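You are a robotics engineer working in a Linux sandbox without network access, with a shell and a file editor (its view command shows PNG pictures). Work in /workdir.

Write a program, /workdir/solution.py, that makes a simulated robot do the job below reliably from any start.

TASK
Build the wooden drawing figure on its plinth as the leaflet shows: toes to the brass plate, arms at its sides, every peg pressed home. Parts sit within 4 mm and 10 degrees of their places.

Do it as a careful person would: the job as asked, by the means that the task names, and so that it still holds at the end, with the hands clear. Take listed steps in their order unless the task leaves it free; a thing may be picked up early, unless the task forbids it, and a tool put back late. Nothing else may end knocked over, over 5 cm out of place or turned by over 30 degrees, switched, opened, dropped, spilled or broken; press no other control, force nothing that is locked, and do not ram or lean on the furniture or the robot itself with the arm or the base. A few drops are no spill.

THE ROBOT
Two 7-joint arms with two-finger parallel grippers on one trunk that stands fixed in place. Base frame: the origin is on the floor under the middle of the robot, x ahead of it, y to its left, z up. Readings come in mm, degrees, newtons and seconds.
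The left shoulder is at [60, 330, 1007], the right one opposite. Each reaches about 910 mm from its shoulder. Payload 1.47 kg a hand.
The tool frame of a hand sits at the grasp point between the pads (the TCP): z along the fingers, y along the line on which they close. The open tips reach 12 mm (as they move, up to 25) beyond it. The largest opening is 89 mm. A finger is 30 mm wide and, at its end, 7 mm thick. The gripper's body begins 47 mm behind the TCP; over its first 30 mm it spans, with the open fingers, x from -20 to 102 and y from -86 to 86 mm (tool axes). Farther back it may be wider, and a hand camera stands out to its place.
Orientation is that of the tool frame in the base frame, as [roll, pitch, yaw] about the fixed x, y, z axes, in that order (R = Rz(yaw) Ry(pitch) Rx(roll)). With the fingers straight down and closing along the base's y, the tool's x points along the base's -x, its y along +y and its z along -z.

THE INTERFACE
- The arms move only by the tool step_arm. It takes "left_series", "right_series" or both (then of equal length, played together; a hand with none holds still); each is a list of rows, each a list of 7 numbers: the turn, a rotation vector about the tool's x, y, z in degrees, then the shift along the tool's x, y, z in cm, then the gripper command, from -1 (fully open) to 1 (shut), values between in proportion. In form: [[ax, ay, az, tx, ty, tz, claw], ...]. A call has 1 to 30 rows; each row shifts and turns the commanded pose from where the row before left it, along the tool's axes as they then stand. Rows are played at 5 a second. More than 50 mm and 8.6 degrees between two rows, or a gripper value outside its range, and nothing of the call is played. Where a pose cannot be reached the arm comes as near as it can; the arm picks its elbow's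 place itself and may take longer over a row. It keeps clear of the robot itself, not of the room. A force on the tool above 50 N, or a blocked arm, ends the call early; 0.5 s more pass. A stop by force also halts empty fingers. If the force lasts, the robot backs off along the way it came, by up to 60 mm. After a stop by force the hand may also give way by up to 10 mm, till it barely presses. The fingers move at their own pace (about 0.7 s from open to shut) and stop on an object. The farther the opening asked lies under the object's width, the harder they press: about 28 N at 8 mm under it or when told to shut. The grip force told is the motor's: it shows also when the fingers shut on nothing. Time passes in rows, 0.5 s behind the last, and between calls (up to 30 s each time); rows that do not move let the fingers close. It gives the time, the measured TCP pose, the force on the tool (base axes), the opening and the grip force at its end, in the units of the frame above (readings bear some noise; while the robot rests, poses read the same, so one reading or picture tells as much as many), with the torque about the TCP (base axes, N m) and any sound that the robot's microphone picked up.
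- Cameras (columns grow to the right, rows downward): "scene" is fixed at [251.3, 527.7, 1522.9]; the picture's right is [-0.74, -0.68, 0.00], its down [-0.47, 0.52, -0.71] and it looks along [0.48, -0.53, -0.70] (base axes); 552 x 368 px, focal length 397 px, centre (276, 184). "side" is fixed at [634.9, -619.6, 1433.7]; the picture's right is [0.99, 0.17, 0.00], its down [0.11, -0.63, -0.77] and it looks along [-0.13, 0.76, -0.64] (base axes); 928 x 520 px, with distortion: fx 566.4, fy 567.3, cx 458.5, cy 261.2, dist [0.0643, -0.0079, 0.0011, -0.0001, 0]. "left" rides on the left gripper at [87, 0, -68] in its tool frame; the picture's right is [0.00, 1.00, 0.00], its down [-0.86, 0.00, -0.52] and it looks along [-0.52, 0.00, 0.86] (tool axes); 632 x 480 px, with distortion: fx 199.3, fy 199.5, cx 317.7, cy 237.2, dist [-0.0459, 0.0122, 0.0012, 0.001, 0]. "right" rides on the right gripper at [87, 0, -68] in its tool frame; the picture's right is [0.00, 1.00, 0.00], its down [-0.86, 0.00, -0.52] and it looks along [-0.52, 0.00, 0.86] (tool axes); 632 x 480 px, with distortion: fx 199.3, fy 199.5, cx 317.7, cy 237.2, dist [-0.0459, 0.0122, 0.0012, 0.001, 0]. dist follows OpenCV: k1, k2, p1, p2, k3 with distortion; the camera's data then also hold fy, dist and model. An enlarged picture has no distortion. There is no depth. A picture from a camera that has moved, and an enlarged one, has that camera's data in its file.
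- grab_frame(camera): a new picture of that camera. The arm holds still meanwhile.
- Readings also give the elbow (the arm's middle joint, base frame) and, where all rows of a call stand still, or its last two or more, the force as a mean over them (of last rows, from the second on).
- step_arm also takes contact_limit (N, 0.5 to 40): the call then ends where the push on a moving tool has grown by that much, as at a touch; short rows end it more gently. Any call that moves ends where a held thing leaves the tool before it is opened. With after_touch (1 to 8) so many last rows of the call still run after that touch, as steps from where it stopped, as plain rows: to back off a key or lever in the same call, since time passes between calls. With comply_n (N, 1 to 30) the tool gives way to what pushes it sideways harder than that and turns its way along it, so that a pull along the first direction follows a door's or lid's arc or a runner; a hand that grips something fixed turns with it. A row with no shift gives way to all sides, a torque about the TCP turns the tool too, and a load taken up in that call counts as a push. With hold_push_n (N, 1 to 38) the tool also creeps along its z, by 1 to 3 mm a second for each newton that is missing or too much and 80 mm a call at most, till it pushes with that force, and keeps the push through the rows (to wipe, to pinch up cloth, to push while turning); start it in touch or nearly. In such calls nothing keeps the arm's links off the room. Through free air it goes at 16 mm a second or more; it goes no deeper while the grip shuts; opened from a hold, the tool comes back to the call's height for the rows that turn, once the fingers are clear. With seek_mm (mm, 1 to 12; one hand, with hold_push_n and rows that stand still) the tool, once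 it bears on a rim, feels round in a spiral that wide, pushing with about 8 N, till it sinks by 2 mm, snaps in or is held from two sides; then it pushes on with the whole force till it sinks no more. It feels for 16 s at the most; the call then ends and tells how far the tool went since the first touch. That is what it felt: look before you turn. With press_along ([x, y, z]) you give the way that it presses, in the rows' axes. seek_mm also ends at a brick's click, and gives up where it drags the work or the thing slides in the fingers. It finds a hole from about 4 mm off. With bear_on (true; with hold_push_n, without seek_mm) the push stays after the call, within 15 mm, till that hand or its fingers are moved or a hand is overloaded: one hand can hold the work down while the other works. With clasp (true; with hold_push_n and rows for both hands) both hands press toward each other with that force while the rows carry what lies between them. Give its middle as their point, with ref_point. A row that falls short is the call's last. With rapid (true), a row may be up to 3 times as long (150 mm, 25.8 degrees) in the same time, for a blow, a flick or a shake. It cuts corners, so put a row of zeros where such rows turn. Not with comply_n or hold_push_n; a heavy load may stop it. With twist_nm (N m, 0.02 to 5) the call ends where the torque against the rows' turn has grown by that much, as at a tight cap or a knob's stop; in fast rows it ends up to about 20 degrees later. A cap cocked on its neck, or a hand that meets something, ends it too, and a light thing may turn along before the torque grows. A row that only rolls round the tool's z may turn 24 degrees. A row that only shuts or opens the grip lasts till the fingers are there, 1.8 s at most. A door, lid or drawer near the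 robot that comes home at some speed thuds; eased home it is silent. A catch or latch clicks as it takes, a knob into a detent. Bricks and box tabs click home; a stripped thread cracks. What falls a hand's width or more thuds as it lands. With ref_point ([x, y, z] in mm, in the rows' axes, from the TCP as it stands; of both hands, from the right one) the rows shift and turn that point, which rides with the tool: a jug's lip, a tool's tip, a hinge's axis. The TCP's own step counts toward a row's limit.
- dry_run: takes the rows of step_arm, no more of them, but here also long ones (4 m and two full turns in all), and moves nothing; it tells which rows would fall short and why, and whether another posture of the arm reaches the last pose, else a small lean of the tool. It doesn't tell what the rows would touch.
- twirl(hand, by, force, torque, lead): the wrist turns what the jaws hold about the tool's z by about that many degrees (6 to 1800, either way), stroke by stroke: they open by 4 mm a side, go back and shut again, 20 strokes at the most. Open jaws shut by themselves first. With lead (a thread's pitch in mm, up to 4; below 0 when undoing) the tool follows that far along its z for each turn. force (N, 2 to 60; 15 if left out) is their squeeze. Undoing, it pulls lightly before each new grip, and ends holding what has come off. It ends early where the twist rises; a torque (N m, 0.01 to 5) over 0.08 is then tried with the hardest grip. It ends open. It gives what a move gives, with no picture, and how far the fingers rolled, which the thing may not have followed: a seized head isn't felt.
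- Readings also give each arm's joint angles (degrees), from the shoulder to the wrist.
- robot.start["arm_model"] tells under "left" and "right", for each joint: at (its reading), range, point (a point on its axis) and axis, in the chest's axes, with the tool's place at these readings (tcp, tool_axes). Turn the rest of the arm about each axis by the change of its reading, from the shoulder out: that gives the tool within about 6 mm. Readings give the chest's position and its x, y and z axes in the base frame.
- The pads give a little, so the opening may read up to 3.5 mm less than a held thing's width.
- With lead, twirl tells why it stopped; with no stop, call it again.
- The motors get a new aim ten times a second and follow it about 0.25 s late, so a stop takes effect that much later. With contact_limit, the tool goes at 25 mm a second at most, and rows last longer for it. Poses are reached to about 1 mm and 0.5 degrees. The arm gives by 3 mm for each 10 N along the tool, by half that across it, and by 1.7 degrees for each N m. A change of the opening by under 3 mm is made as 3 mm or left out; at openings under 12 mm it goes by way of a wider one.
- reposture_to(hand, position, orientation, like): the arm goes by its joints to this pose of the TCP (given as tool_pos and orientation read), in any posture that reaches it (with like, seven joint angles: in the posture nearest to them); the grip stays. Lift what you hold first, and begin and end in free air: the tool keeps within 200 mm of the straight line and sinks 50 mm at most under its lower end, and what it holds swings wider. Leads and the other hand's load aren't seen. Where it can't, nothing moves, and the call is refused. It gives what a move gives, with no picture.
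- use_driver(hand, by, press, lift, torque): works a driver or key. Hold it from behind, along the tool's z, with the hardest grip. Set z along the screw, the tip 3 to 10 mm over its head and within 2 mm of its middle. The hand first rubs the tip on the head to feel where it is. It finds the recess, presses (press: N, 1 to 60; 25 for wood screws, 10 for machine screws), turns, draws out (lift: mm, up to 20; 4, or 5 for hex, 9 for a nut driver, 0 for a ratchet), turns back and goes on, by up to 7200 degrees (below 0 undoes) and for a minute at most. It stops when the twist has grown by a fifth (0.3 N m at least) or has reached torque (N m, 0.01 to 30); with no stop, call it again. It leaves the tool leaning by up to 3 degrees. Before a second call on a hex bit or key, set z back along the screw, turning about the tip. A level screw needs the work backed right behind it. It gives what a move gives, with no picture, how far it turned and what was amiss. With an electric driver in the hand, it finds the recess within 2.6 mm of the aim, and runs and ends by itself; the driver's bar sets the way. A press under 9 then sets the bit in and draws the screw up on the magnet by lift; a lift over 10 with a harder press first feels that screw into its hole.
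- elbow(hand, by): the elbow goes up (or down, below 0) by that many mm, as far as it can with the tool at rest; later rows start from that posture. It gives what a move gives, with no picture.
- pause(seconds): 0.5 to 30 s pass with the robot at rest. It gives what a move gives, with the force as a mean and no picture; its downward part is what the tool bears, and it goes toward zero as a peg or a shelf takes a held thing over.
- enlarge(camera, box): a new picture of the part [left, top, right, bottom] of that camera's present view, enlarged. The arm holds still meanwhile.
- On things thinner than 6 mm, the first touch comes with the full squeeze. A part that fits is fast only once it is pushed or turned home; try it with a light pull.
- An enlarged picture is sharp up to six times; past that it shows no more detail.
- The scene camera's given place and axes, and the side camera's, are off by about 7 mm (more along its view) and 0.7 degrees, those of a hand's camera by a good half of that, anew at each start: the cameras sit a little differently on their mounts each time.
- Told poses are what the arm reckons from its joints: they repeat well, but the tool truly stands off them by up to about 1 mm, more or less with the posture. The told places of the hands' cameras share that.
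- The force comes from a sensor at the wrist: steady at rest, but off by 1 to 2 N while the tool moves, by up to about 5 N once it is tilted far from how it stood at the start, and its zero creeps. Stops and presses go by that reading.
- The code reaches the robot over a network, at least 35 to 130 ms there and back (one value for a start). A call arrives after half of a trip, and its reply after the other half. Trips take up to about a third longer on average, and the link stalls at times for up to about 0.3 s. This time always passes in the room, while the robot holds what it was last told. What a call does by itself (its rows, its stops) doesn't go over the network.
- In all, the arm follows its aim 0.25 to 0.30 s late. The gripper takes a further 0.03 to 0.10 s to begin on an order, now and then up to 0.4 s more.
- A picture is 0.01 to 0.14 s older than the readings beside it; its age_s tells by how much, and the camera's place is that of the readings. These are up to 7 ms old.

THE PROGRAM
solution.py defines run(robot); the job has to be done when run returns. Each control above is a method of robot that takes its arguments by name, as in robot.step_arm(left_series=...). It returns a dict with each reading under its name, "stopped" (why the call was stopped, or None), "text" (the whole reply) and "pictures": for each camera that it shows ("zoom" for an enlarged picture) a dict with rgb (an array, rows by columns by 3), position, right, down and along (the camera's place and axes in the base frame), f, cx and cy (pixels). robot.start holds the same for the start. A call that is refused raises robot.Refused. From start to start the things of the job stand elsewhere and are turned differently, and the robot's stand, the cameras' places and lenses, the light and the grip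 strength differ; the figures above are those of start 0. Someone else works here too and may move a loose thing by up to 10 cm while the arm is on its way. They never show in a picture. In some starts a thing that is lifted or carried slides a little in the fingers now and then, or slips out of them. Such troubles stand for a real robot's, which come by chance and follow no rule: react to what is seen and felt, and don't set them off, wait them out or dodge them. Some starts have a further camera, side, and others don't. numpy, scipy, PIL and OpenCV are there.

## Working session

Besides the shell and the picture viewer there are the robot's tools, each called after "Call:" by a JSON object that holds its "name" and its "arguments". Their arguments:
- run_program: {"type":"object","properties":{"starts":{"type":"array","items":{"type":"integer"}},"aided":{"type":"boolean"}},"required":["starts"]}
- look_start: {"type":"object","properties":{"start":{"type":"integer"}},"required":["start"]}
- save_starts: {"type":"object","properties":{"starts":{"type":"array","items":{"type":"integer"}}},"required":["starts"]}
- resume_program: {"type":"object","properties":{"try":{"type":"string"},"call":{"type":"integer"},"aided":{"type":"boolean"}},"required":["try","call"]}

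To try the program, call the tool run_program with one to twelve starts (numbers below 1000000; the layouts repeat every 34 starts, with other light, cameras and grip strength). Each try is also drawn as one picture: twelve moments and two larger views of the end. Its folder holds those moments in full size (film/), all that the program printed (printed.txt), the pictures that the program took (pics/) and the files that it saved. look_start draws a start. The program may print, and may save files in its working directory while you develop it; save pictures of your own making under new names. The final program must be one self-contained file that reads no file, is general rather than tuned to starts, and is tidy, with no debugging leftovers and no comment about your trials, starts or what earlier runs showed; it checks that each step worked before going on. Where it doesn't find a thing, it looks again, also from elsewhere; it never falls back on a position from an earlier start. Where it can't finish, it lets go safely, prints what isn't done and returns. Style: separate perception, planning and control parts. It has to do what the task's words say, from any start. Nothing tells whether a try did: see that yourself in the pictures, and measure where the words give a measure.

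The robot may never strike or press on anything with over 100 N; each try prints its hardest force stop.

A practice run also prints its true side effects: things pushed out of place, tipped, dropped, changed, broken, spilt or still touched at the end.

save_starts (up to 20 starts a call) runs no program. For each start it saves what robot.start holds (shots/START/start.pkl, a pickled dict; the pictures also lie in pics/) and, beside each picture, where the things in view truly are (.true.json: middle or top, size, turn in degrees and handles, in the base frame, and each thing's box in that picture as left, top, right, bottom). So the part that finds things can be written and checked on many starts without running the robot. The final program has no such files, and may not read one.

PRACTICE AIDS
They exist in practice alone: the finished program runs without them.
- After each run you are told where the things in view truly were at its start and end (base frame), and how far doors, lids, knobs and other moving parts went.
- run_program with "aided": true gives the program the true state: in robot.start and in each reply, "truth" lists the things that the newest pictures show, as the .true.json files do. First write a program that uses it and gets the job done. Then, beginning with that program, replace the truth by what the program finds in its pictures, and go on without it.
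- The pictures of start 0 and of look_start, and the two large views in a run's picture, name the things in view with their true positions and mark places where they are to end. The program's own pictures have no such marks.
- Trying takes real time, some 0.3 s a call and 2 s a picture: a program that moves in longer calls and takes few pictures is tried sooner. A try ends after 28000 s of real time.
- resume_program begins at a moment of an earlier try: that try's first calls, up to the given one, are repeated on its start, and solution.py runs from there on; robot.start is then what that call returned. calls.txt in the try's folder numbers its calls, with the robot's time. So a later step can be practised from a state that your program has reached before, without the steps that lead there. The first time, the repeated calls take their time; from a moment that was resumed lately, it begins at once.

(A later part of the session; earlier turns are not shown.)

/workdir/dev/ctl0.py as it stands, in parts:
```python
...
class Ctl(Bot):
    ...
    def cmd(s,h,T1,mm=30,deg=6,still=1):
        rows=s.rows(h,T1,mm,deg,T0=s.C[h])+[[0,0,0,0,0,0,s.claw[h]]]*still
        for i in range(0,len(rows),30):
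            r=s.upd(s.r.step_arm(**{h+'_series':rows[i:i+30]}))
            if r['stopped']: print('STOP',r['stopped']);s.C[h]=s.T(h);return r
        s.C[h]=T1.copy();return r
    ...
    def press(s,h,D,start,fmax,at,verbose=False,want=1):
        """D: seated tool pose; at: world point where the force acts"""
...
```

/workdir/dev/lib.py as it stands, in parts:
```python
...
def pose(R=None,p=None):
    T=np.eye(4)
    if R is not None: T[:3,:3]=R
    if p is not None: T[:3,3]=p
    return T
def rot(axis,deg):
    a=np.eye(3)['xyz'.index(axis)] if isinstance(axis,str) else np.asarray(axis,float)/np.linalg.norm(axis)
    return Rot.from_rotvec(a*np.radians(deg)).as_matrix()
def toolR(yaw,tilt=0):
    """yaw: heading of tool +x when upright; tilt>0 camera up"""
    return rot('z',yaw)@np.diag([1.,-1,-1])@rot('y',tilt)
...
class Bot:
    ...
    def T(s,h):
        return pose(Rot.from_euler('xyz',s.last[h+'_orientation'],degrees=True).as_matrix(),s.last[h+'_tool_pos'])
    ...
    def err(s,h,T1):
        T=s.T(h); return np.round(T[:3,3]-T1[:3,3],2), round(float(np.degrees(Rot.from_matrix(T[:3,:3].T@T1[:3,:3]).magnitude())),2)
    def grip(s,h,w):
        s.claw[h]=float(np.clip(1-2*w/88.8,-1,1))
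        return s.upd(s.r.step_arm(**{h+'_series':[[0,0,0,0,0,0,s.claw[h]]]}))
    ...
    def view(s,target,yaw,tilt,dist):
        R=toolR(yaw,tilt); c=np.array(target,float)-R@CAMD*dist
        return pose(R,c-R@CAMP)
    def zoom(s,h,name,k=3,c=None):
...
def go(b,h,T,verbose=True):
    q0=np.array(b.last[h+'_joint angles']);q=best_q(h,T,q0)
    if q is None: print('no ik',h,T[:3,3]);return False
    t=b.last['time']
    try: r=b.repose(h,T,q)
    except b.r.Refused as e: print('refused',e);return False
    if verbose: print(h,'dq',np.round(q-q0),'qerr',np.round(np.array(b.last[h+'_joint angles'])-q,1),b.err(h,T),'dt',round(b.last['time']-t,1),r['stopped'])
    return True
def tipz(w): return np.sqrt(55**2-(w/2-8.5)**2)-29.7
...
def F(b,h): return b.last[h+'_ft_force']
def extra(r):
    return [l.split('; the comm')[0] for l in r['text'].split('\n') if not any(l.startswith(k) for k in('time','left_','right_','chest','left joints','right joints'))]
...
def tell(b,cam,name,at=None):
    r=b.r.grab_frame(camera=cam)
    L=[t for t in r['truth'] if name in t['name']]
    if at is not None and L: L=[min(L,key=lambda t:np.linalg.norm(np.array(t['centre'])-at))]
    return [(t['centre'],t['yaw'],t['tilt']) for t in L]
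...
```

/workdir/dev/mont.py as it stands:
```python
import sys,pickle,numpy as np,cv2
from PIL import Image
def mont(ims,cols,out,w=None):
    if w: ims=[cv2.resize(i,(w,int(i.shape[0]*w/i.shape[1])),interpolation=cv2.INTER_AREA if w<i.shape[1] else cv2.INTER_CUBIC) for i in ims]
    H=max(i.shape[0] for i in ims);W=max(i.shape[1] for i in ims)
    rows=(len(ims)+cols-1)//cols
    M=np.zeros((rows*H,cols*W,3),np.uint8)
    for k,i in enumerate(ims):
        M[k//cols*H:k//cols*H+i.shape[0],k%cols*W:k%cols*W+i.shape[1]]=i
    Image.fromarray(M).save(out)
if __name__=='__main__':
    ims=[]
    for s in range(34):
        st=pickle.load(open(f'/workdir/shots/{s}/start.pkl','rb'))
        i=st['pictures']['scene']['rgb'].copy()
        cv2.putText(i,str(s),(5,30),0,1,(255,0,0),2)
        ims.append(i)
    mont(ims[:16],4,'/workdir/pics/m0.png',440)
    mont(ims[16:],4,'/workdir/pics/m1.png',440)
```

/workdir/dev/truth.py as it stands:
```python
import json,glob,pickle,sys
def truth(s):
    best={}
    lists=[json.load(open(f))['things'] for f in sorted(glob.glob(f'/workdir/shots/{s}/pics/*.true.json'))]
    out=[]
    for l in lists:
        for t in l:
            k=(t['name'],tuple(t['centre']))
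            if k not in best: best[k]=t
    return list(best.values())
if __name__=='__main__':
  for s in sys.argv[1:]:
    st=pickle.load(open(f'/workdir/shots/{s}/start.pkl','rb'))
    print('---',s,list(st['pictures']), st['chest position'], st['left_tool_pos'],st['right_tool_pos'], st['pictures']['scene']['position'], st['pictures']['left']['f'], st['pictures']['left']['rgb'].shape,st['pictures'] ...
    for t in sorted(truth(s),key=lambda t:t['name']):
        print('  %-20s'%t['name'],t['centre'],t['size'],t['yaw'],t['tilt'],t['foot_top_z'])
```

```bash
cd /workdir; head -40 runs/012_start48/printed.txt; cat runs/012_start48/calls.txt | sed -n '20,50p;185,193p'
```

```text
foot 0 open 16.8 [([591.0, -31.0, 979.0], -165.0, 0)] plinth [609. -38. 758.] -165.0
     0 [-0.2  -0.34  9.4 ] 0.33 [-0.2  0.1  0. ] []
     1 [-0.2  -0.34  8.5 ] 0.33 [ 0.1  0.  -0.2] []
     2 [-0.2  -0.14  7.4 ] 0.33 [-0.1 -0.1 -0.1] []
     3 [-0.1  -0.24  6.8 ] 0.33 [ 0.2 -0.6  0.6] []
     4 [-0.1  -0.54  5.4 ] 0.33 [ 0.1 -0.6 -0.1] []
     5 [-0.1  -0.34  4.5 ] 0.33 [ 0.  -0.3  0.1] []
     6 [-0.1  -0.44  3.4 ] 0.33 [-0.1 -0.2  0.2] []
     7 [-0.2  -0.24  2.2 ] 0.33 [ 0.  -0.3  0.2] []
     8 [-0.2  -0.34  1.3 ] 0.33 [-0.2 -0.2  0.1] []
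     9 [ 0.1  -0.44  1.1 ] 0.33 [-0.5  0.1  2.1] []
     10 [-0.3  -0.44  1.  ] 0.44 [0.7 0.  5.2] []
     11 [-0.2  -0.54  0.9 ] 0.44 [-1.1  0.6  9.4] []
     12 [ 0.   -0.44  0.5 ] 0.25 [ 0.1  0.1 13.2] []
     13 [ 0.1  -0.74 -0.5 ] 0.33 [ 0.7 -0.9 15.6] ['heard: snap']
     unloaded [ 0.   -0.84 -0.6 ] 0.46 [0.4 0.  0.8]
   -> 1 [([591.0, -32.0, 765.0], -165.0, 0)] [593.5 -42.1 758. ] call 44.8
foot 1 open 16.8 [([591.0, -32.0, 765.0], -165.0, 0)] plinth [609. -38. 758.] -165.0
     7 [-0.6   2.42 -0.9 ] 0.52 [ 0.4  0.2 18.5] []
   -> 0 [([622.0, -23.0, 766.0], -167.0, 3)] [624.5 -33.9 758. ] call 78.9
     0 [-0.55 -1.34 52.46] 25.1 [ 0.   0.1 -0.2] ['left hand out of reach, approached as far as the arm can: row 1 (row 1: joint 7 at its end (1 is at the shoulder); short by 6.0 mm and 0.0 degrees)']
     1 [-5.000e-02 -1.140e+00  6.406e+01] 25.6 [-0.3 -0.2  0. ] []
     2 [-0.95 -2.04 63.96] 25.6 [-0.1 -0.1  0.2] ['left hand out of reach, approached as far as the arm can: row 1 (row 1: joint 7 at its end (1 is at the shoulder); short by 12.0 mm and 0.0 degrees)']
     3 [-0.85 -1.94 64.06] 25.6 [-0.1 -0.2  0. ] []
     4 [-0.85 -1.94 63.96] 25.6 [-0.1 -0.1  0.1] []
     5 [-0.85 -1.94 63.96] 25.6 [-0.1 -0.1  0. ] []
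     6 [-0.85 -1.94 63.96] 25.6 [ 0.1  0.  -0.1] []
     7 [-0.85 -1.94 63.96] 25.6 [-0.1 -0.1 -0.1] []
     8 [-0.85 -1.94 63.96] 25.6 [ 0.  -0.3 -0.2] []
     9 [-0.85 -1.94 63.96] 25.6 [-0.1 -0.1 -0.2] []
     10 [-0.85 -1.94 63.96] 25.6 [ 0.2 -0.1 -0.2] []
     11 [-0.85 -1.94 63.96] 25.6 [ 0.  -0.1 -0.1] []
     12 [-0.85 -1.94 63.96] 25.6 [ 0.1 -0.1 -0.2] []
     13 [-0.85 -1.94 63.96] 25.6 [ 0.2 -0.1 -0.1] []
     14 [-0.85 -1.94 63.96] 25.6 [0.1 0.  0. ] []
     15 [-0.85 -1.94 63.96] 25.6 [0.2 0.  0.1] []
     16 [-0.85 -1.94 63.96] 25.6 [ 0.1 -0.1 -0.2] []
     17 [-0.85 -1.94 64.06] 25.6 [0.2 0.1 0. ] []
     18 [-0.85 -1.94 63.96] 25.6 [ 0.   0.  -0.3] []
     19 [-0.85 -1.94 64.06] 25.6 [-0.1 -0.2  0. ] []
20 32.7 s step_arm
21 33.7 s step_arm
22 34.8 s step_arm
23 35.8 s step_arm
24 36.8 s step_arm
25 37.9 s step_arm
26 38.9 s step_arm
27 40.6 s step_arm
28 41.6 s step_arm
29 44.8 s step_arm
30 45.0 s grab_frame
31 45.1 s grab_frame
32 47.8 s reposture_to
33 48.9 s step_arm
34 51.9 s step_arm
35 53.0 s step_arm
36 54.6 s step_arm
37 57.3 s step_arm
38 60.1 s reposture_to
39 60.2 s grab_frame
40 63.1 s step_arm
41 64.4 s step_arm
42 65.4 s step_arm
43 66.7 s step_arm
44 67.7 s step_arm
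45 68.8 s step_arm
46 69.8 s step_arm
47 70.9 s step_arm
48 71.9 s step_arm
49 73.0 s step_arm
50 74.8 s step_arm
185 243.2 s step_arm
186 244.6 s step_arm
187 246.7 s step_arm
188 248.4 s reposture_to
189 248.6 s grab_frame
190 249.4 s reposture_to
191 249.5 s grab_frame
192 253.0 s reposture_to
193 253.1 s enlarge
```

View /workdir/runs/012_start48/film.png

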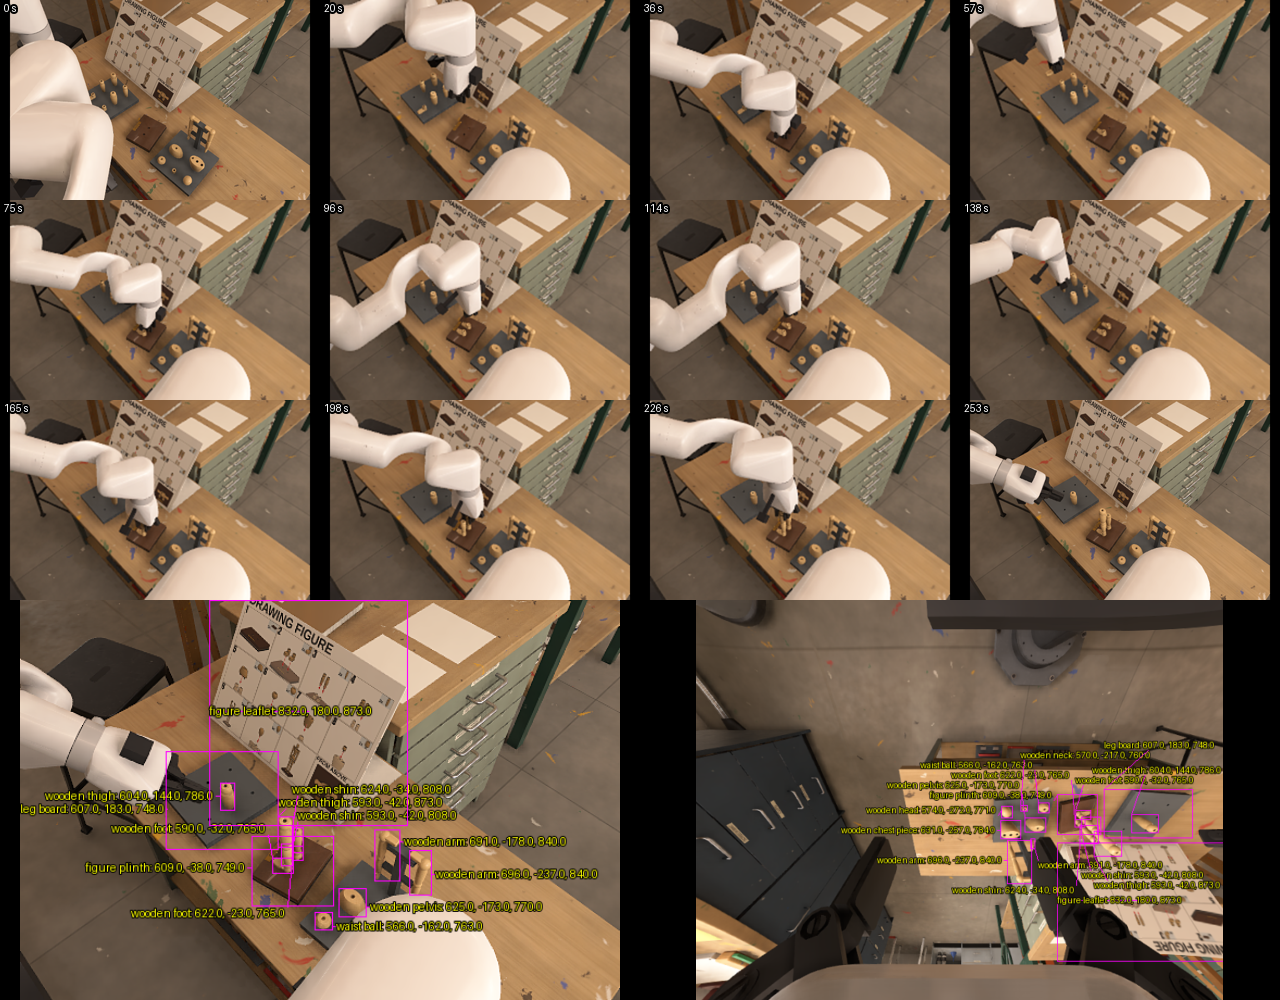

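```bash
cd /workdir; cat > dev/e9.py <<'E'
def run(robot):
    b=Ctl(robot)
    home=lambda h:go(b,h,pose(toolR(180),[380,400 if h=='left' else -400,1100]),False)
    def find(nm):
        out={}
        for c in('scene','side','left','right'):
            for t in robot.grab_frame(camera=c)['truth']:
                if nm in t['name']: out[tuple(t['centre'])]=t
        return list(out.values())
    def plinth():
        t=find('plinth')[0]
        return np.array(t['centre'])+[0,0,9],rot('z',t['yaw']),t['yaw']
    def toppress(h,X,gy,tilt,fmax,verbose,nm,want=1):
        b.grip(h,0);R=toolR(gy,tilt)
        c=np.array([0,0,tipz(0)]) if tilt==0 else np.array([-15,0,10])
        D=pose(R,X-R@c);U=D.copy();U[2,3]+=30
        if tilt: go(b,h,U,False)
        else: b.cmd(h,U)
        s=b.press(h,D,4,fmax,X,verbose,want)
        b.cmd(h,U);print('   top ->',s,tell(b,h,nm,X))
    def do(h,nm,k,gy,tilt,up,wd,dest,dyaw,opn=14,verbose=False,base=757,off=(0,0,0),fmax=18,top=None,want=1):
        P0,Rp,pyaw=plinth()
        t=max(find(nm),key=lambda t:np.linalg.norm(np.array(t['centre'])[:2]-P0[:2])); c=np.array(t['centre']); yaw=t['yaw']
        c=c+rot('z',yaw)@off
        part=pose(rot('z',yaw),[c[0],c[1],base])
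        R=toolR(gy,tilt)
        G=pose(R,part[:3,3]+rot('z',yaw)@up-R[:,2]*tipz(wd))
        A=G.copy();A[2,3]=1000
        if dyaw is None: dyaw=pyaw
        if dyaw=='same': dyaw=yaw
        go(b,h,A,False);b.grip(h,wd+opn);b.cmd(h,G,mm=20);b.grip(h,0)
        G=b.T(h);hold=np.linalg.inv(part)@G
        U=G.copy();U[2,3]+=12;b.cmd(h,U,mm=4);A[2,3]=max(1000,G[2,3]+100);b.cmd(h,A,mm=25)
        X=P0+Rp@dest
        D=pose(rot('z',dyaw),X)@hold
        A2=D.copy();A2[2,3]=max(1000,D[2,3]+30)
        if A2[2,3]>1000:
            B=pose(A2[:3,:3],[A2[0,3]-130,A2[1,3]-100,A2[2,3]]);go(b,h,B,False)
        go(b,h,A2,False)
        print(nm,k,'open',b.last[h+'_opening'],tell(b,h,nm,D[:3,3]),'plinth',P0,pyaw)
        if b.last[h+'_opening']<5: raise StopIteration
        s=b.press(h,D,10,fmax,X,verbose,want)
        b.grip(h,wd+8);A2[2,3]+=15;b.cmd(h,A2,mm=20)
        print('   ->',s,tell(b,h,nm,D[:3,3]),np.round(X,1),'call',b.last['time'])
        if top and s<want: toppress(h,X+[0,0,top],gy+dyaw-yaw,0,40,True,nm,want-s)
        if A2[2,3]>1020: go(b,h,B,False)
    home('left')
    try:
        do('left','thigh',1,176,0,[0,0,33],25,[-16,0,86],-60,top=66)
        home('left')
        do('right','pelvis',0,184,-15,[0,0,4],55,[0,0,152],None,10,True,fmax=15,top=34)
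        do('right','waist ball',0,184,-15,[0,0,4],28,[0,0,186],-86,top=20)
        do('right','chest piece',0,184,-15,[0,0,35],55,[0,0,206],None,10,True,fmax=19)
    except StopIteration: print('LOST')
    home('right')
    P0=plinth()[0]
    go(b,'left',b.view(P0+[0,0,150],130,-59,260),False)
    d=b.zoom('left','fig',1.7)
E
cat dev/lib.py dev/ctl0.py dev/e9.py > solution.py
```

```text
(no output)
```

Call:
{"name": "resume_program", "arguments": {"try": "012_start48", "call": 190, "aided": true}}

```text
start 48: the program crashed; ended at 408 s after 143 calls; force stops 0; side effects: none; picture: runs/013_start48/film.png
truly, at the start (base frame, mm): figure plinth middle [609.0, -38.0, 749.0], turned -165.0 degrees; wooden pelvis middle [625.0, -173.0, 770.0], turned -86.0 degrees; wooden arm middle [691.0, -178.0, 840.0], turned 94.0 degrees; wooden arm middle [696.0, -237.0, 840.0], turned -86.0 degrees; wooden foot middle [551.0, 227.0, 764.0], turned -94.0 degrees; wooden shin middle [610.0, 223.0, 785.0], turned -94.0 degrees; wooden thigh middle [665.0, 220.0, 786.0], turned -94.0 degrees; wooden foot middle [546.0, 147.0, 764.0], turned -94.0 degrees; wooden shin middle [660.0, 140.0, 785.0], turned -94.0 degrees; wooden thigh middle [605.0, 143.0, 786.0], turned -94.0 degrees; waist ball middle [566.0, -162.0, 763.0], turned -86.0 degrees; wooden chest piece middle [631.0, -257.0, 784.0], turned -86.0 degrees; wooden neck middle [570.0, -217.0, 760.0], turned -86.0 degrees; wooden head middle [574.0, -272.0, 771.0], turned -86.0 degrees; leg board middle [607.0, 183.0, 748.0], turned -94.0 degrees; figure leaflet middle [832.0, 180.0, 873.0], turned -90.0 degrees
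truly, at the end (base frame, mm): figure plinth middle [609.0, -38.0, 749.0], turned -166.0 degrees; wooden pelvis middle [609.0, -38.0, 923.0], turned -165.0 degrees; wooden arm middle [691.0, -178.0, 840.0], turned 94.0 degrees; wooden arm middle [696.0, -237.0, 840.0], turned -86.0 degrees; wooden foot middle [590.0, -32.0, 765.0], turned -165.0 degrees; wooden shin middle [593.0, -42.0, 808.0], turned -52.0 degrees; wooden thigh middle [593.0, -42.0, 873.0], turned -74.0 degrees; wooden foot middle [622.0, -23.0, 765.0], turned -167.0 degrees; wooden shin middle [624.0, -34.0, 808.0], turned -75.0 degrees; wooden thigh middle [624.0, -34.0, 873.0], turned -60.0 degrees; waist ball middle [609.0, -38.0, 950.0], turned -86.0 degrees; wooden chest piece middle [694.0, -90.0, 756.0], turned -47.0 degrees; wooden neck middle [570.0, -217.0, 760.0], turned -86.0 degrees; wooden head middle [574.0, -272.0, 771.0], turned -85.0 degrees; leg board middle [607.0, 183.0, 748.0], turned -94.0 degrees; figure leaflet middle [832.0, 180.0, 873.0], turned -90.0 degrees
 [609. -38. 758.] -166.0
     11 [-0.54  0.19  0.  ] 0.55 [ 0.4  0.  17.4] ['heard: snap']
   -> 1 [([624.0, -34.0, 873.0], -60.0, 0)] [624.5 -34.1 844. ] call 290.1
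pelvis 0 open 55.0 [([610.0, -37.0, 987.0], -166.0, 0)] plinth [609. -38. 758.] -166.0
     0 [ 0.67 -0.63  7.8 ] 0.16 [-0.3  0.1  0. ] []
     1 [ 0.47 -0.63  6.8 ] 0.16 [-0.1  0.1  0.2] []
     2 [ 0.37 -0.53  6.3 ] 0.16 [-0.6 -0.1  1.6] []
     3 [-0.83 -1.43  2.4 ] 0.16 [0.1 0.5 0.2] []
     4 [ 0.07 -0.83  1.3 ] 0.16 [-0.1  0.2 -0.2] []
     5 [-0.03 -0.53  0.4 ] 0.16 [0.  0.1 0.4] []
     6 [-0.03 -0.53  0.4 ] 0.12 [-0.1  0.   2.6] []
     7 [-0.33 -0.73  0.4 ] 0.14 [-0.2  0.   6.8] []
     8 [-0.73 -0.63  0.4 ] 0.22 [ 0.3  0.3 11.4] []
     9 [-0.73 -0.33  0.4 ] 0.22 [ 0.4 -0.2 16.2] []
     unloaded [-0.43 -0.43  0.5 ] 0.23 [ 0.  -0.3  1. ]
   -> 0 [([609.0, -38.0, 923.0], -166.0, 0)] [609. -38. 910.] call 326.5
     0 [0.1  0.2  1.76] 0.45 [-0.1 -0.1  0. ] []
     1 [0.1  0.2  0.06] 0.45 [-0.3 -0.2  0.6] []
     2 [0.1  0.2  0.06] 0.45 [-0.2  0.   2. ] []
     3 [-0.3   0.    0.06] 0.22 [0.1 0.  5.9] []
     4 [-0.3   0.    0.16] 0.22 [ 1.1  0.4 10.6] []
     5 [0.   0.3  0.06] 0.22 [ 0.2 -0.1 14.7] []
     6 [-0.1   0.5  -0.14] 0.3 [ 0.   0.1 19.3] []
     7 [-0.2   0.4  -0.14] 0.22 [-0.3 -0.4 24.1] []
     8 [-0.2   0.6  -0.14] 0.3 [-0.3  0.2 28.4] []
     9 [ 0.1   0.1  -0.24] 0.28 [-0.5 -0.2 33.1] []
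     10 [-0.3   0.   -0.24] 0.24 [-0.1 -0.3 37.9] []
     11 [ 0.    0.1  -0.34] 0.28 [-0.1  0.2 42.3] []
     unloaded [-0.5   0.3   0.06] 0.24 [-0.1  0.2  2.8]
   top -> 0 [([609.0, -38.0, 923.0], -166.0, 0)]
waist ball 0 open 27.7 [([609.0, -38.0, 980.0], -86.0, 3)] plinth [609. -38. 758.] -166.0
     9 [0.4 0.6 0.2] 0.27 [-0.8 -0.1 17.6] ['heard: snap']
   -> 1 [([609.0, -38.0, 950.0], -86.0, 0)] [609. -38. 944.] call 382.9
STOP stopped in row 8 (right hand): the held thing left the tool; the commanded pose is now the measured one
chest piece 0 open 0.0 [([694.0, -90.0, 756.0], -47.0, 81)] plinth [609. -38. 758.] -166.0
LOST
Traceback (most recent call last):
  File "solution.py", line 259, in run
    d=b.zoom('left','fig',1.7)
  File "solution.py", line 53, in zoom
    p=s.r.start['pictures'][h]; H,W=p['rgb'].shape[:2]
      ~~~~~~~~~~~~~~~~~~~~~^^^
KeyError: 'left'
```

View /workdir/runs/013_start48/film.png

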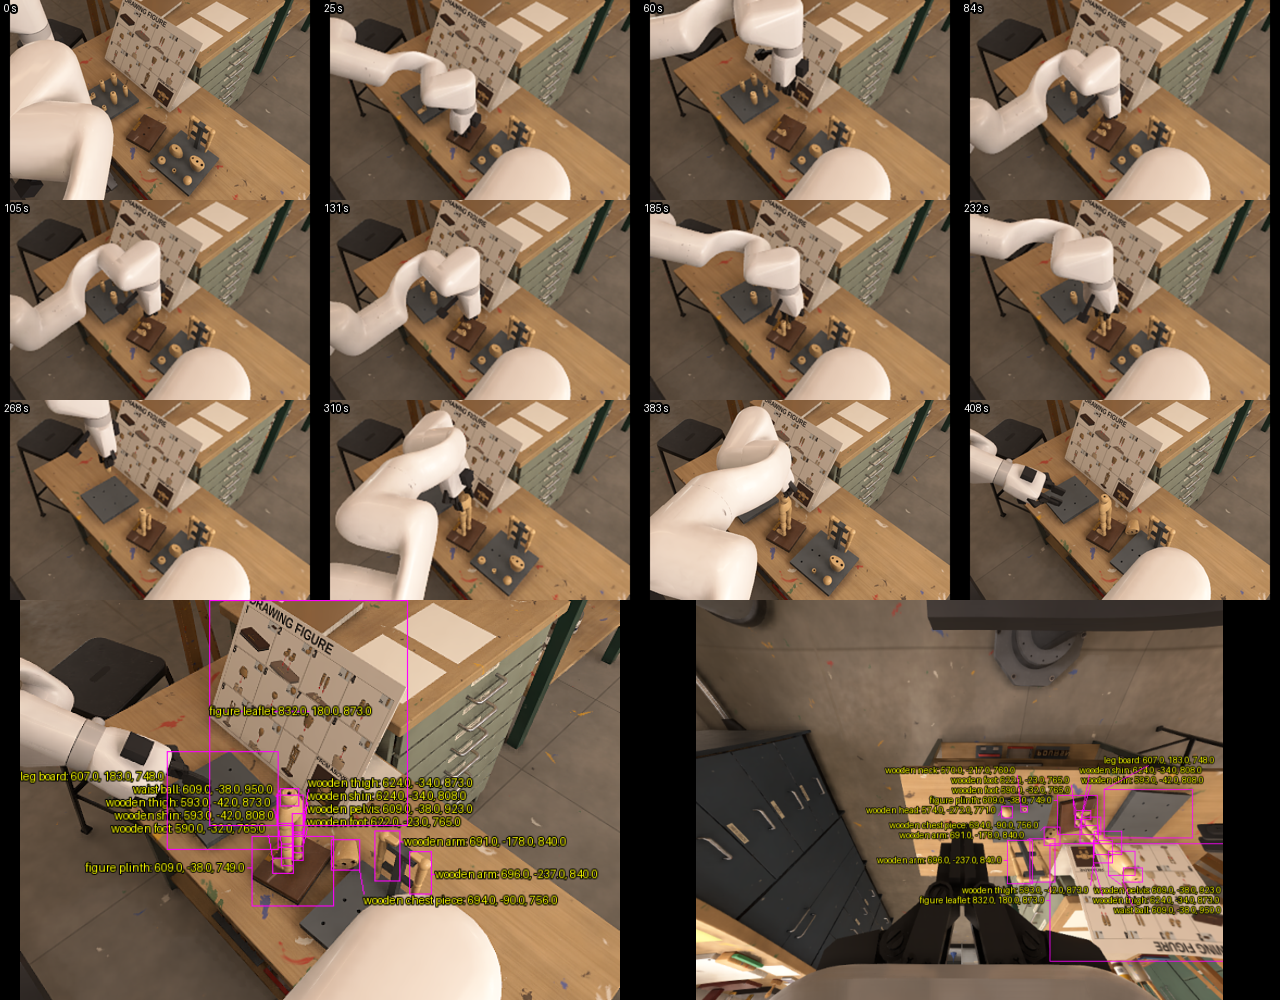

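```bash
cd /workdir; tail -28 runs/013_start48/calls.txt; ls runs/013_start48/film; head -5 runs/013_start48/printed.txt
```

```text
306 378.7 s step_arm
307 380.4 s step_arm
308 381.4 s step_arm
309 382.9 s step_arm
310 383.0 s grab_frame
311 383.1 s grab_frame
312 383.3 s grab_frame
313 383.4 s grab_frame
314 383.6 s grab_frame
315 383.7 s grab_frame
316 383.9 s grab_frame
317 384.0 s grab_frame
318 384.1 s grab_frame
319 386.3 s reposture_to
320 387.4 s step_arm
321 390.2 s step_arm
322 391.8 s step_arm
323 393.4 s step_arm
324 395.7 s step_arm
325 398.4 s reposture_to
326 400.5 s reposture_to
327 400.6 s grab_frame
328 403.3 s reposture_to
329 403.5 s grab_frame
330 403.6 s grab_frame
331 403.8 s grab_frame
332 403.9 s grab_frame
333 407.5 s reposture_to
00_0s.png
01_25s.png
02_60s.png
03_84s.png
04_105s.png
05_131s.png
06_185s.png
07_232s.png
08_268s.png
09_310s.png
10_383s.png
11_408s.png
thigh 1 open 25.0 [([593.0, -42.0, 873.0], -74.0, 0)] plinth [609. -38. 758.] -166.0
     11 [-0.54  0.19  0.  ] 0.55 [ 0.4  0.  17.4] ['heard: snap']
   -> 1 [([624.0, -34.0, 873.0], -60.0, 0)] [624.5 -34.1 844. ] call 290.1
pelvis 0 open 55.0 [([610.0, -37.0, 987.0], -166.0, 0)] plinth [609. -38. 758.] -166.0
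     0 [ 0.67 -0.63  7.8 ] 0.16 [-0.3  0.1  0. ] []
```

```bash
cd /workdir; cat > dev/e10.py <<'E'
def run(robot):
    b=Ctl(robot);h='right';b.claw[h]=1.
    print(b.last[h+'_opening'],b.last[h+'_gripper_force'],b.T(h)[:3,3])
    for i in range(14):
        U=b.C[h].copy();U[2,3]+=12 if i==0 else 20
        r=b.cmd(h,U,mm=4 if i==0 else 25,still=0)
        print(b.T(h)[:3,3],b.last[h+'_opening'],b.last[h+'_gripper_force'],F(b,h),extra(r),tell(b,'side','chest'))
E
cat dev/lib.py dev/ctl0.py dev/e10.py > solution.py
```

```text
(no output)
```

Call:
{"name": "resume_program", "arguments": {"try": "013_start48", "call": 322, "aided": true}}

```text
start 48: the program ran to its end; ended at 407 s after 28 calls; force stops 0; side effects: fig waist on the floor; fig chest is still touched; picture: runs/014_start48/film.png
truly, at the start (base frame, mm): figure plinth middle [609.0, -38.0, 749.0], turned -165.0 degrees; wooden pelvis middle [625.0, -173.0, 770.0], turned -86.0 degrees; wooden arm middle [691.0, -178.0, 840.0], turned 94.0 degrees; wooden arm middle [696.0, -237.0, 840.0], turned -86.0 degrees; wooden foot middle [551.0, 227.0, 764.0], turned -94.0 degrees; wooden shin middle [610.0, 223.0, 785.0], turned -94.0 degrees; wooden thigh middle [665.0, 220.0, 786.0], turned -94.0 degrees; wooden foot middle [546.0, 147.0, 764.0], turned -94.0 degrees; wooden shin middle [660.0, 140.0, 785.0], turned -94.0 degrees; wooden thigh middle [605.0, 143.0, 786.0], turned -94.0 degrees; waist ball middle [566.0, -162.0, 763.0], turned -86.0 degrees; wooden chest piece middle [631.0, -257.0, 784.0], turned -86.0 degrees; wooden neck middle [570.0, -217.0, 760.0], turned -86.0 degrees; wooden head middle [574.0, -272.0, 771.0], turned -86.0 degrees; leg board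 middle [607.0, 183.0, 748.0], turned -94.0 degrees; figure leaflet middle [832.0, 180.0, 873.0], turned -90.0 degrees
truly, at the end (base frame, mm): figure plinth middle [609.0, -38.0, 749.0], turned -166.0 degrees; wooden pelvis middle [612.0, -45.0, 923.0], turned -139.0 degrees; wooden arm middle [691.0, -178.0, 840.0], turned 94.0 degrees; wooden arm middle [696.0, -237.0, 840.0], turned -86.0 degrees; wooden foot middle [590.0, -31.0, 765.0], turned -165.0 degrees; wooden shin middle [593.0, -42.0, 808.0], turned -52.0 degrees; wooden thigh middle [593.0, -42.0, 873.0], turned -74.0 degrees; wooden foot middle [622.0, -23.0, 765.0], turned -167.0 degrees; wooden shin middle [624.0, -34.0, 808.0], turned -75.0 degrees; wooden thigh middle [624.0, -34.0, 873.0], turned -60.0 degrees; waist ball middle [337.0, 115.0, 15.0], turned 104.0 degrees; wooden chest piece middle [632.0, -255.0, 1056.0], turned -86.0 degrees; wooden neck middle [570.0, -217.0, 760.0], turned -86.0 degrees; wooden head middle [574.0, -271.0, 771.0], turned -86.0 degrees; trunk board middle [628.0, -212.0, 821.0], turned -86.0 degrees
54.2 27.9 [ 625.2 -257.1  814. ]
[ 625.8 -258.   825.7] 54.2 27.4 [0.0, 0.4, -0.5] ['stops so far: 1'] [([632.0, -257.0, 796.0], -86.0, 0)]
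[ 625.  -258.3  845.5] 54.2 27.6 [-0.1, 0.0, -0.4] ['stops so far: 1'] [([631.0, -256.0, 816.0], -86.0, 0)]
[ 625.  -256.9  865.3] 54.2 27.0 [-0.4, -0.3, -0.3] ['stops so far: 1'] [([631.0, -256.0, 836.0], -86.0, 0)]
[ 625.6 -257.7  885.1] 54.2 27.6 [0.4, 0.1, 0.0] ['stops so far: 1'] [([632.0, -256.0, 855.0], -86.0, 0)]
[ 625.3 -257.1  905.2] 54.2 27.8 [0.2, 0.3, -0.5] ['stops so far: 1'] [([631.0, -256.0, 875.0], -86.0, 0)]
[ 624.8 -257.   925.6] 54.2 27.4 [0.3, 0.1, -0.5] ['stops so far: 1'] [([631.0, -256.0, 896.0], -86.0, 0)]
[ 625.2 -256.9  945.1] 54.2 27.7 [0.1, 0.1, -0.6] ['stops so far: 1'] [([631.0, -256.0, 915.0], -86.0, 0)]
[ 625.  -256.8  965.6] 54.2 27.4 [0.1, 0.2, -0.7] ['stops so far: 1'] [([631.0, -256.0, 936.0], -86.0, 0)]
[ 625.8 -257.1  985.8] 54.2 28.1 [-0.1, 0.3, -0.3] ['stops so far: 1'] [([632.0, -256.0, 956.0], -86.0, 0)]
[ 625.  -256.7 1005.4] 54.2 27.5 [0.4, -0.2, -0.3] ['stops so far: 1'] [([631.0, -256.0, 976.0], -86.0, 0)]
[ 625.4 -256.7 1025.3] 54.2 27.7 [0.1, -0.1, -0.4] ['stops so far: 1'] [([632.0, -255.0, 996.0], -86.0, 0)]
[ 625.6 -256.9 1045.6] 54.2 27.4 [0.4, -0.1, -0.4] ['stops so far: 1'] [([631.0, -256.0, 1016.0], -86.0, 0)]
[ 625.5 -256.8 1065.3] 54.2 27.3 [0.2, 0.0, -0.4] ['stops so far: 1'] [([631.0, -256.0, 1036.0], -86.0, 0)]
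[ 626.  -256.1 1085. ] 54.2 27.4 [0.4, 0.1, -0.6] ['stops so far: 1'] [([632.0, -255.0, 1056.0], -86.0, 0)]
```

```bash
cd /workdir; python3 - <<'E'
import sys;sys.path.insert(0,'dev')
from truth import truth
for s in range(34):
    T=truth(s);p=[t for t in T if 'plinth' in t['name']][0]
    print(s,len(T),p['centre'][:2],p['yaw'],[(t['name'].replace('wooden ','')[:5],t['tilt']) for t in T if t['tilt']>8 or (t['foot_top_z'][0]<745 and 'wood' in t['name'])])
E
```

```text
0 15 [665.0, 15.0] -86.0 [('shin', 85), ('foot', 94), ('thigh', 85), ('waist', 53)]
1 14 [621.0, -47.0] 27.0 [('shin', 85), ('shin', 85), ('thigh', 85), ('waist', 54), ('chest', 109)]
2 16 [589.0, -20.0] -103.0 [('foot', 94), ('shin', 85), ('thigh', 85), ('chest', 82)]
3 16 [603.0, 95.0] 86.0 [('shin', 85), ('foot', 94), ('shin', 85)]
4 16 [595.0, -59.0] -102.0 [('foot', 94), ('shin', 85), ('thigh', 85), ('waist', 111), ('chest', 82)]
5 15 [647.0, 89.0] -95.0 [('foot', 94), ('shin', 85), ('foot', 124), ('waist', 111), ('chest', 82), ('neck', 97)]
6 15 [692.0, 76.0] -92.0 [('foot', 94), ('shin', 85), ('shin', 85), ('thigh', 85), ('chest', 81)]
7 16 [610.0, 45.0] -86.0 [('foot', 94), ('thigh', 85)]
8 14 [710.0, -125.0] -88.0 [('foot', 94), ('shin', 85), ('thigh', 85)]
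9 14 [674.0, -11.0] 16.0 [('shin', 85), ('shin', 85), ('thigh', 85), ('waist', 180), ('chest', 46), ('neck', 97)]
10 16 [646.0, -21.0] -122.0 [('shin', 85), ('shin', 85), ('chest', 82)]
11 15 [713.0, 33.0] -87.0 [('foot', 94), ('shin', 85), ('foot', 94), ('shin', 85), ('waist', 54), ('chest', 108), ('neck', 97)]
12 14 [693.0, 40.0] -159.0 [('foot', 94), ('foot', 94), ('shin', 85), ('thigh', 85), ('chest', 82), ('neck', 92)]
13 15 [650.0, -65.0] 152.0 [('foot', 94), ('shin', 85), ('foot', 94), ('chest', 82), ('neck', 92)]
14 16 [609.0, -38.0] -165.0 []
15 14 [679.0, 13.0] 1.0 [('foot', 94), ('thigh', 85), ('chest', 82)]
16 15 [695.0, 46.0] -2.0 [('foot', 94), ('thigh', 85), ('chest', 82)]
17 16 [638.0, 59.0] 102.0 [('foot', 94), ('shin', 85), ('chest', 82), ('neck', 92)]
18 16 [542.0, -13.0] -122.0 [('foot', 94), ('shin', 85), ('foot', 94), ('shin', 85), ('neck', 92)]
19 16 [713.0, -86.0] -93.0 [('shin', 85), ('shin', 85), ('thigh', 85), ('waist', 112), ('chest', 114), ('neck', 92)]
20 15 [663.0, -69.0] -100.0 [('foot', 94), ('thigh', 85), ('thigh', 85), ('chest', 116)]
21 16 [635.0, 66.0] -174.0 [('foot', 94), ('chest', 82)]
22 16 [656.0, -81.0] -87.0 [('foot', 94), ('shin', 85), ('foot', 94), ('chest', 82)]
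23 15 [704.0, -13.0] -88.0 [('foot', 124), ('shin', 85), ('thigh', 85), ('waist', 180), ('chest', 82)]
24 16 [551.0, 86.0] -11.0 [('foot', 94), ('shin', 85), ('waist', 107), ('chest', 82), ('neck', 92)]
25 16 [609.0, -108.0] -152.0 [('foot', 94), ('thigh', 85), ('thigh', 85)]
26 16 [705.0, -63.0] -97.0 [('shin', 85), ('thigh', 85), ('foot', 94), ('waist', 53), ('chest', 98)]
27 16 [660.0, 23.0] -83.0 [('foot', 94), ('chest', 82), ('neck', 180)]
28 16 [543.0, 47.0] 161.0 [('foot', 94), ('thigh', 45), ('foot', 94), ('waist', 111), ('chest', 55)]
29 16 [605.0, -6.0] -88.0 [('foot', 121), ('thigh', 85)]
30 16 [599.0, 56.0] -89.0 [('thigh', 85), ('foot', 94), ('chest', 82), ('neck', 97)]
31 16 [707.0, -84.0] -87.0 [('foot', 94), ('shin', 85), ('foot', 121), ('thigh', 85), ('neck', 92)]
32 16 [617.0, 2.0] 9.0 [('shin', 85), ('waist', 54), ('chest', 62)]
33 16 [659.0, 34.0] -86.0 [('foot', 94), ('shin', 85), ('waist', 73), ('chest', 111)]
```

```bash
cd /workdir; python3 -c "
import sys; sys.path.insert(0,'dev')
import pickle
from mont import mont
ims=[pickle.load(open(f'runs/006_start14/{n}.pkl','rb'))['rgb'] for n in ('arm0','arm1','arm2','arm3','armown')]+[pickle.load(open(f'runs/004_start11/{n}.pkl','rb'))['rgb'] for n in ('R0','R1','R2','R3')]
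mont(ims,3,'pics/t.png',600)
"; ls runs/003_start0 runs/003_start0/pics
```

```text
runs/003_start0:
calls.txt
film
film.png
leaf.png
leaf_l.png
legs.png
pics
printed.txt
side_legs.png
side_trunk.png
solution.py
trunk.png

runs/003_start0/pics:
000_left.json
000_left.png
000_right.json
000_right.png
000_scene.json
000_scene.png
000_side.json
000_side.png
001_zoom.json
001_zoom.png
002_zoom.json
002_zoom.png
003_zoom.json
003_zoom.png
004_zoom.json
004_zoom.png
005_zoom.json
005_zoom.png
006_zoom.json
006_zoom.png
```

View /workdir/pics/t.png

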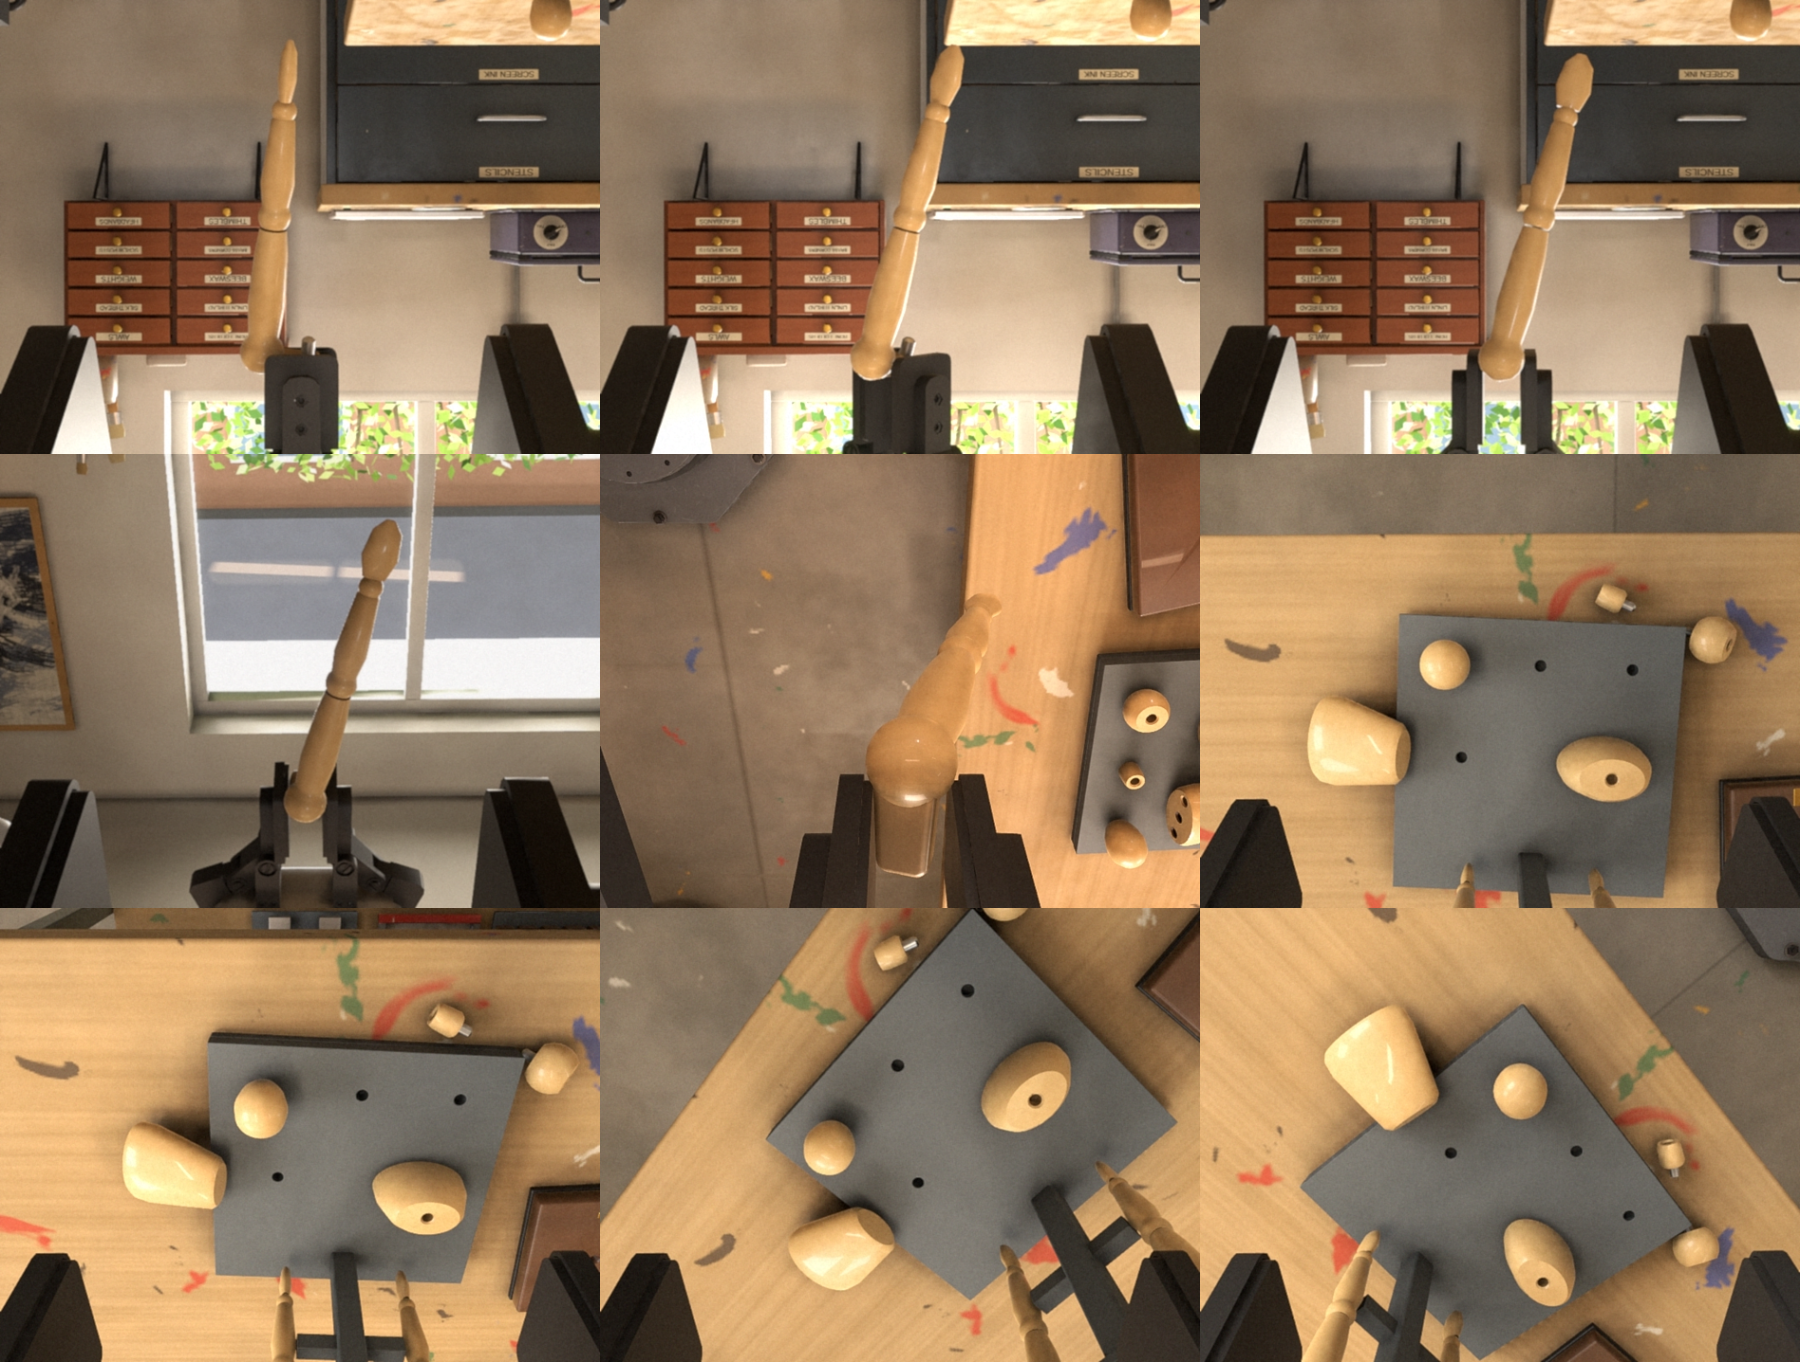

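```bash
cd /workdir; cat > dev/e9.py <<'E'
def run(robot):
    b=Ctl(robot)
    home=lambda h:go(b,h,pose(toolR(180),[380,400 if h=='left' else -400,1100]),False)
    def find(nm,cams=('scene','side')):
        out={}
        for c in cams:
            for t in robot.grab_frame(camera=c)['truth']:
                if nm in t['name']: out[tuple(t['centre'])]=t
        if not out and len(cams)<4: return find(nm,('scene','side','left','right'))
        return list(out.values())
    def plinth():
        t=find('plinth')[0]
        return np.array(t['centre'])+[0,0,9],rot('z',t['yaw']),t['yaw']
    def say(nm,X):
        L=find(nm);t=min(L,key=lambda t:np.linalg.norm(np.array(t['centre'])-X));return t['centre'],t['yaw'],t['tilt']
    def toppress(h,X,gy,tilt,fmax,verbose,nm,want=1):
        b.grip(h,0);R=toolR(gy,tilt)
        c=np.array([0,0,tipz(0)]) if tilt==0 else np.array([-15,0,10])
        D=pose(R,X-R@c);U=D.copy();U[2,3]+=30
        if tilt: go(b,h,U,False)
        else: b.cmd(h,U)
        s=b.press(h,D,4,fmax,X,verbose,want)
        b.cmd(h,U);print('   top ->',s,say(nm,X))
    def do(h,nm,gy,tilt,up,wd,dest,dyaw,opn=14,verbose=False,base=757,off=(0,0,0),fmax=18,top=None,want=1,pull=False):
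      for attempt in range(3):
        P0,Rp,pyaw=plinth()
        t=max(find(nm),key=lambda t:np.linalg.norm(np.array(t['centre'])[:2]-P0[:2])); c=np.array(t['centre']); yaw=t['yaw']
        if t['tilt']>8: raise StopIteration
        c=c+rot('z',yaw)@off
        part=pose(rot('z',yaw),[c[0],c[1],base])
        R=toolR(gy,tilt)
        G=pose(R,part[:3,3]+rot('z',yaw)@up-R[:,2]*tipz(wd))
        A=G.copy();A[2,3]=1000
        dy=pyaw if dyaw is None else yaw+dyaw
        go(b,h,A,False);b.grip(h,wd+opn);b.cmd(h,G,mm=20);b.grip(h,0)
        G=b.T(h);hold=np.linalg.inv(part)@G
        U=G.copy();U[2,3]+=12;b.cmd(h,U,mm=4)
        for i in range(3):
            U[2,3]+=15;b.cmd(h,U,mm=15,still=0)
            if b.last[h+'_opening']<5: break
        if b.last[h+'_opening']>5: A[2,3]=max(1000,G[2,3]+100);b.cmd(h,A,mm=25)
        if b.last[h+'_opening']<5: print('slip',i,b.T(h)[2,3]-G[2,3],b.last['time'],say(nm,c));b.cmd(h,A);continue
        X=P0+Rp@dest
        D=pose(rot('z',dy),X)@hold
        A2=D.copy();A2[2,3]=max(1000,D[2,3]+30)
        if A2[2,3]>1000:
            B=pose(A2[:3,:3],[A2[0,3]-130,A2[1,3]-100,A2[2,3]]);go(b,h,B,False)
        go(b,h,A2,False)
        print(nm,'open',b.last[h+'_opening'],say(nm,A2[:3,3]),'plinth',P0,pyaw)
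        if b.last[h+'_opening']<5: raise StopIteration
        s=b.press(h,D,10,fmax,X,verbose,want)
        if pull:
            f0=np.array(F(b,h));C=b.C[h].copy()
            for i in range(3):
                U=b.C[h].copy();U[2,3]+=1.5;r=b.cmd(h,U);print('     pull',*b.err(h,D),np.round(F(b,h)-f0,1),extra(r))
            b.cmd(h,C)
        b.grip(h,wd+8);A2[2,3]+=15;b.cmd(h,A2,mm=20)
        print('   ->',s,say(nm,X+[0,0,15]),np.round(X,1),'call',b.last['time'])
        if top and s<want: toppress(h,X+[0,0,top],gy+dy-yaw,0,30,True,nm,want-s)
        if A2[2,3]>1020: go(b,h,B,False)
        return
    home('left');home('right')
    tb=find('trunk board')[0];Rb=rot('z',tb['yaw']);c=np.array(tb['centre'])+Rb@[0,66,0];c[2]=890
    for i,(yaw,tilt,d) in enumerate(((0,59,150),(60,59,150),(0,15,140),(-20,35,150))):
        if go(b,'right',b.view(c,yaw,tilt,d),False): b.zoom('right',f'rack{i}',3.5)
    home('right')
    try:
        for k,sd in enumerate((1,-1)): do('left','foot',176,0,[0,7,3],17,[16*sd,0,0],None,off=(0,11,0))
        for k,sd in enumerate((1,-1)): do('left','shin',176,0,[0,0,31],19,[16*sd,0,22],19,top=64)
        for k,sd in enumerate((1,-1)): do('left','thigh',176,0,[0,0,33],25,[16*sd,0,86],19,top=66,pull=k==1)
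        home('left')
        do('right','pelvis',184,-15,[0,0,4],55,[0,0,152],None,10,True,fmax=18,pull=True)
        do('right','waist ball',184,-15,[0,0,4],28,[0,0,186],0,top=20)
        do('right','chest piece',184,-15,[0,0,35],55,[0,0,206],None,10,True,fmax=19,pull=True)
    except StopIteration: print('LOST')
    home('right')
    P0=plinth()[0]
    go(b,'left',b.view(P0+[0,0,150],130,-59,260),False)
    d=b.zoom('left','fig',1.7)
E
cat dev/lib.py dev/ctl0.py dev/e9.py > solution.py
```

```text
(no output)
```

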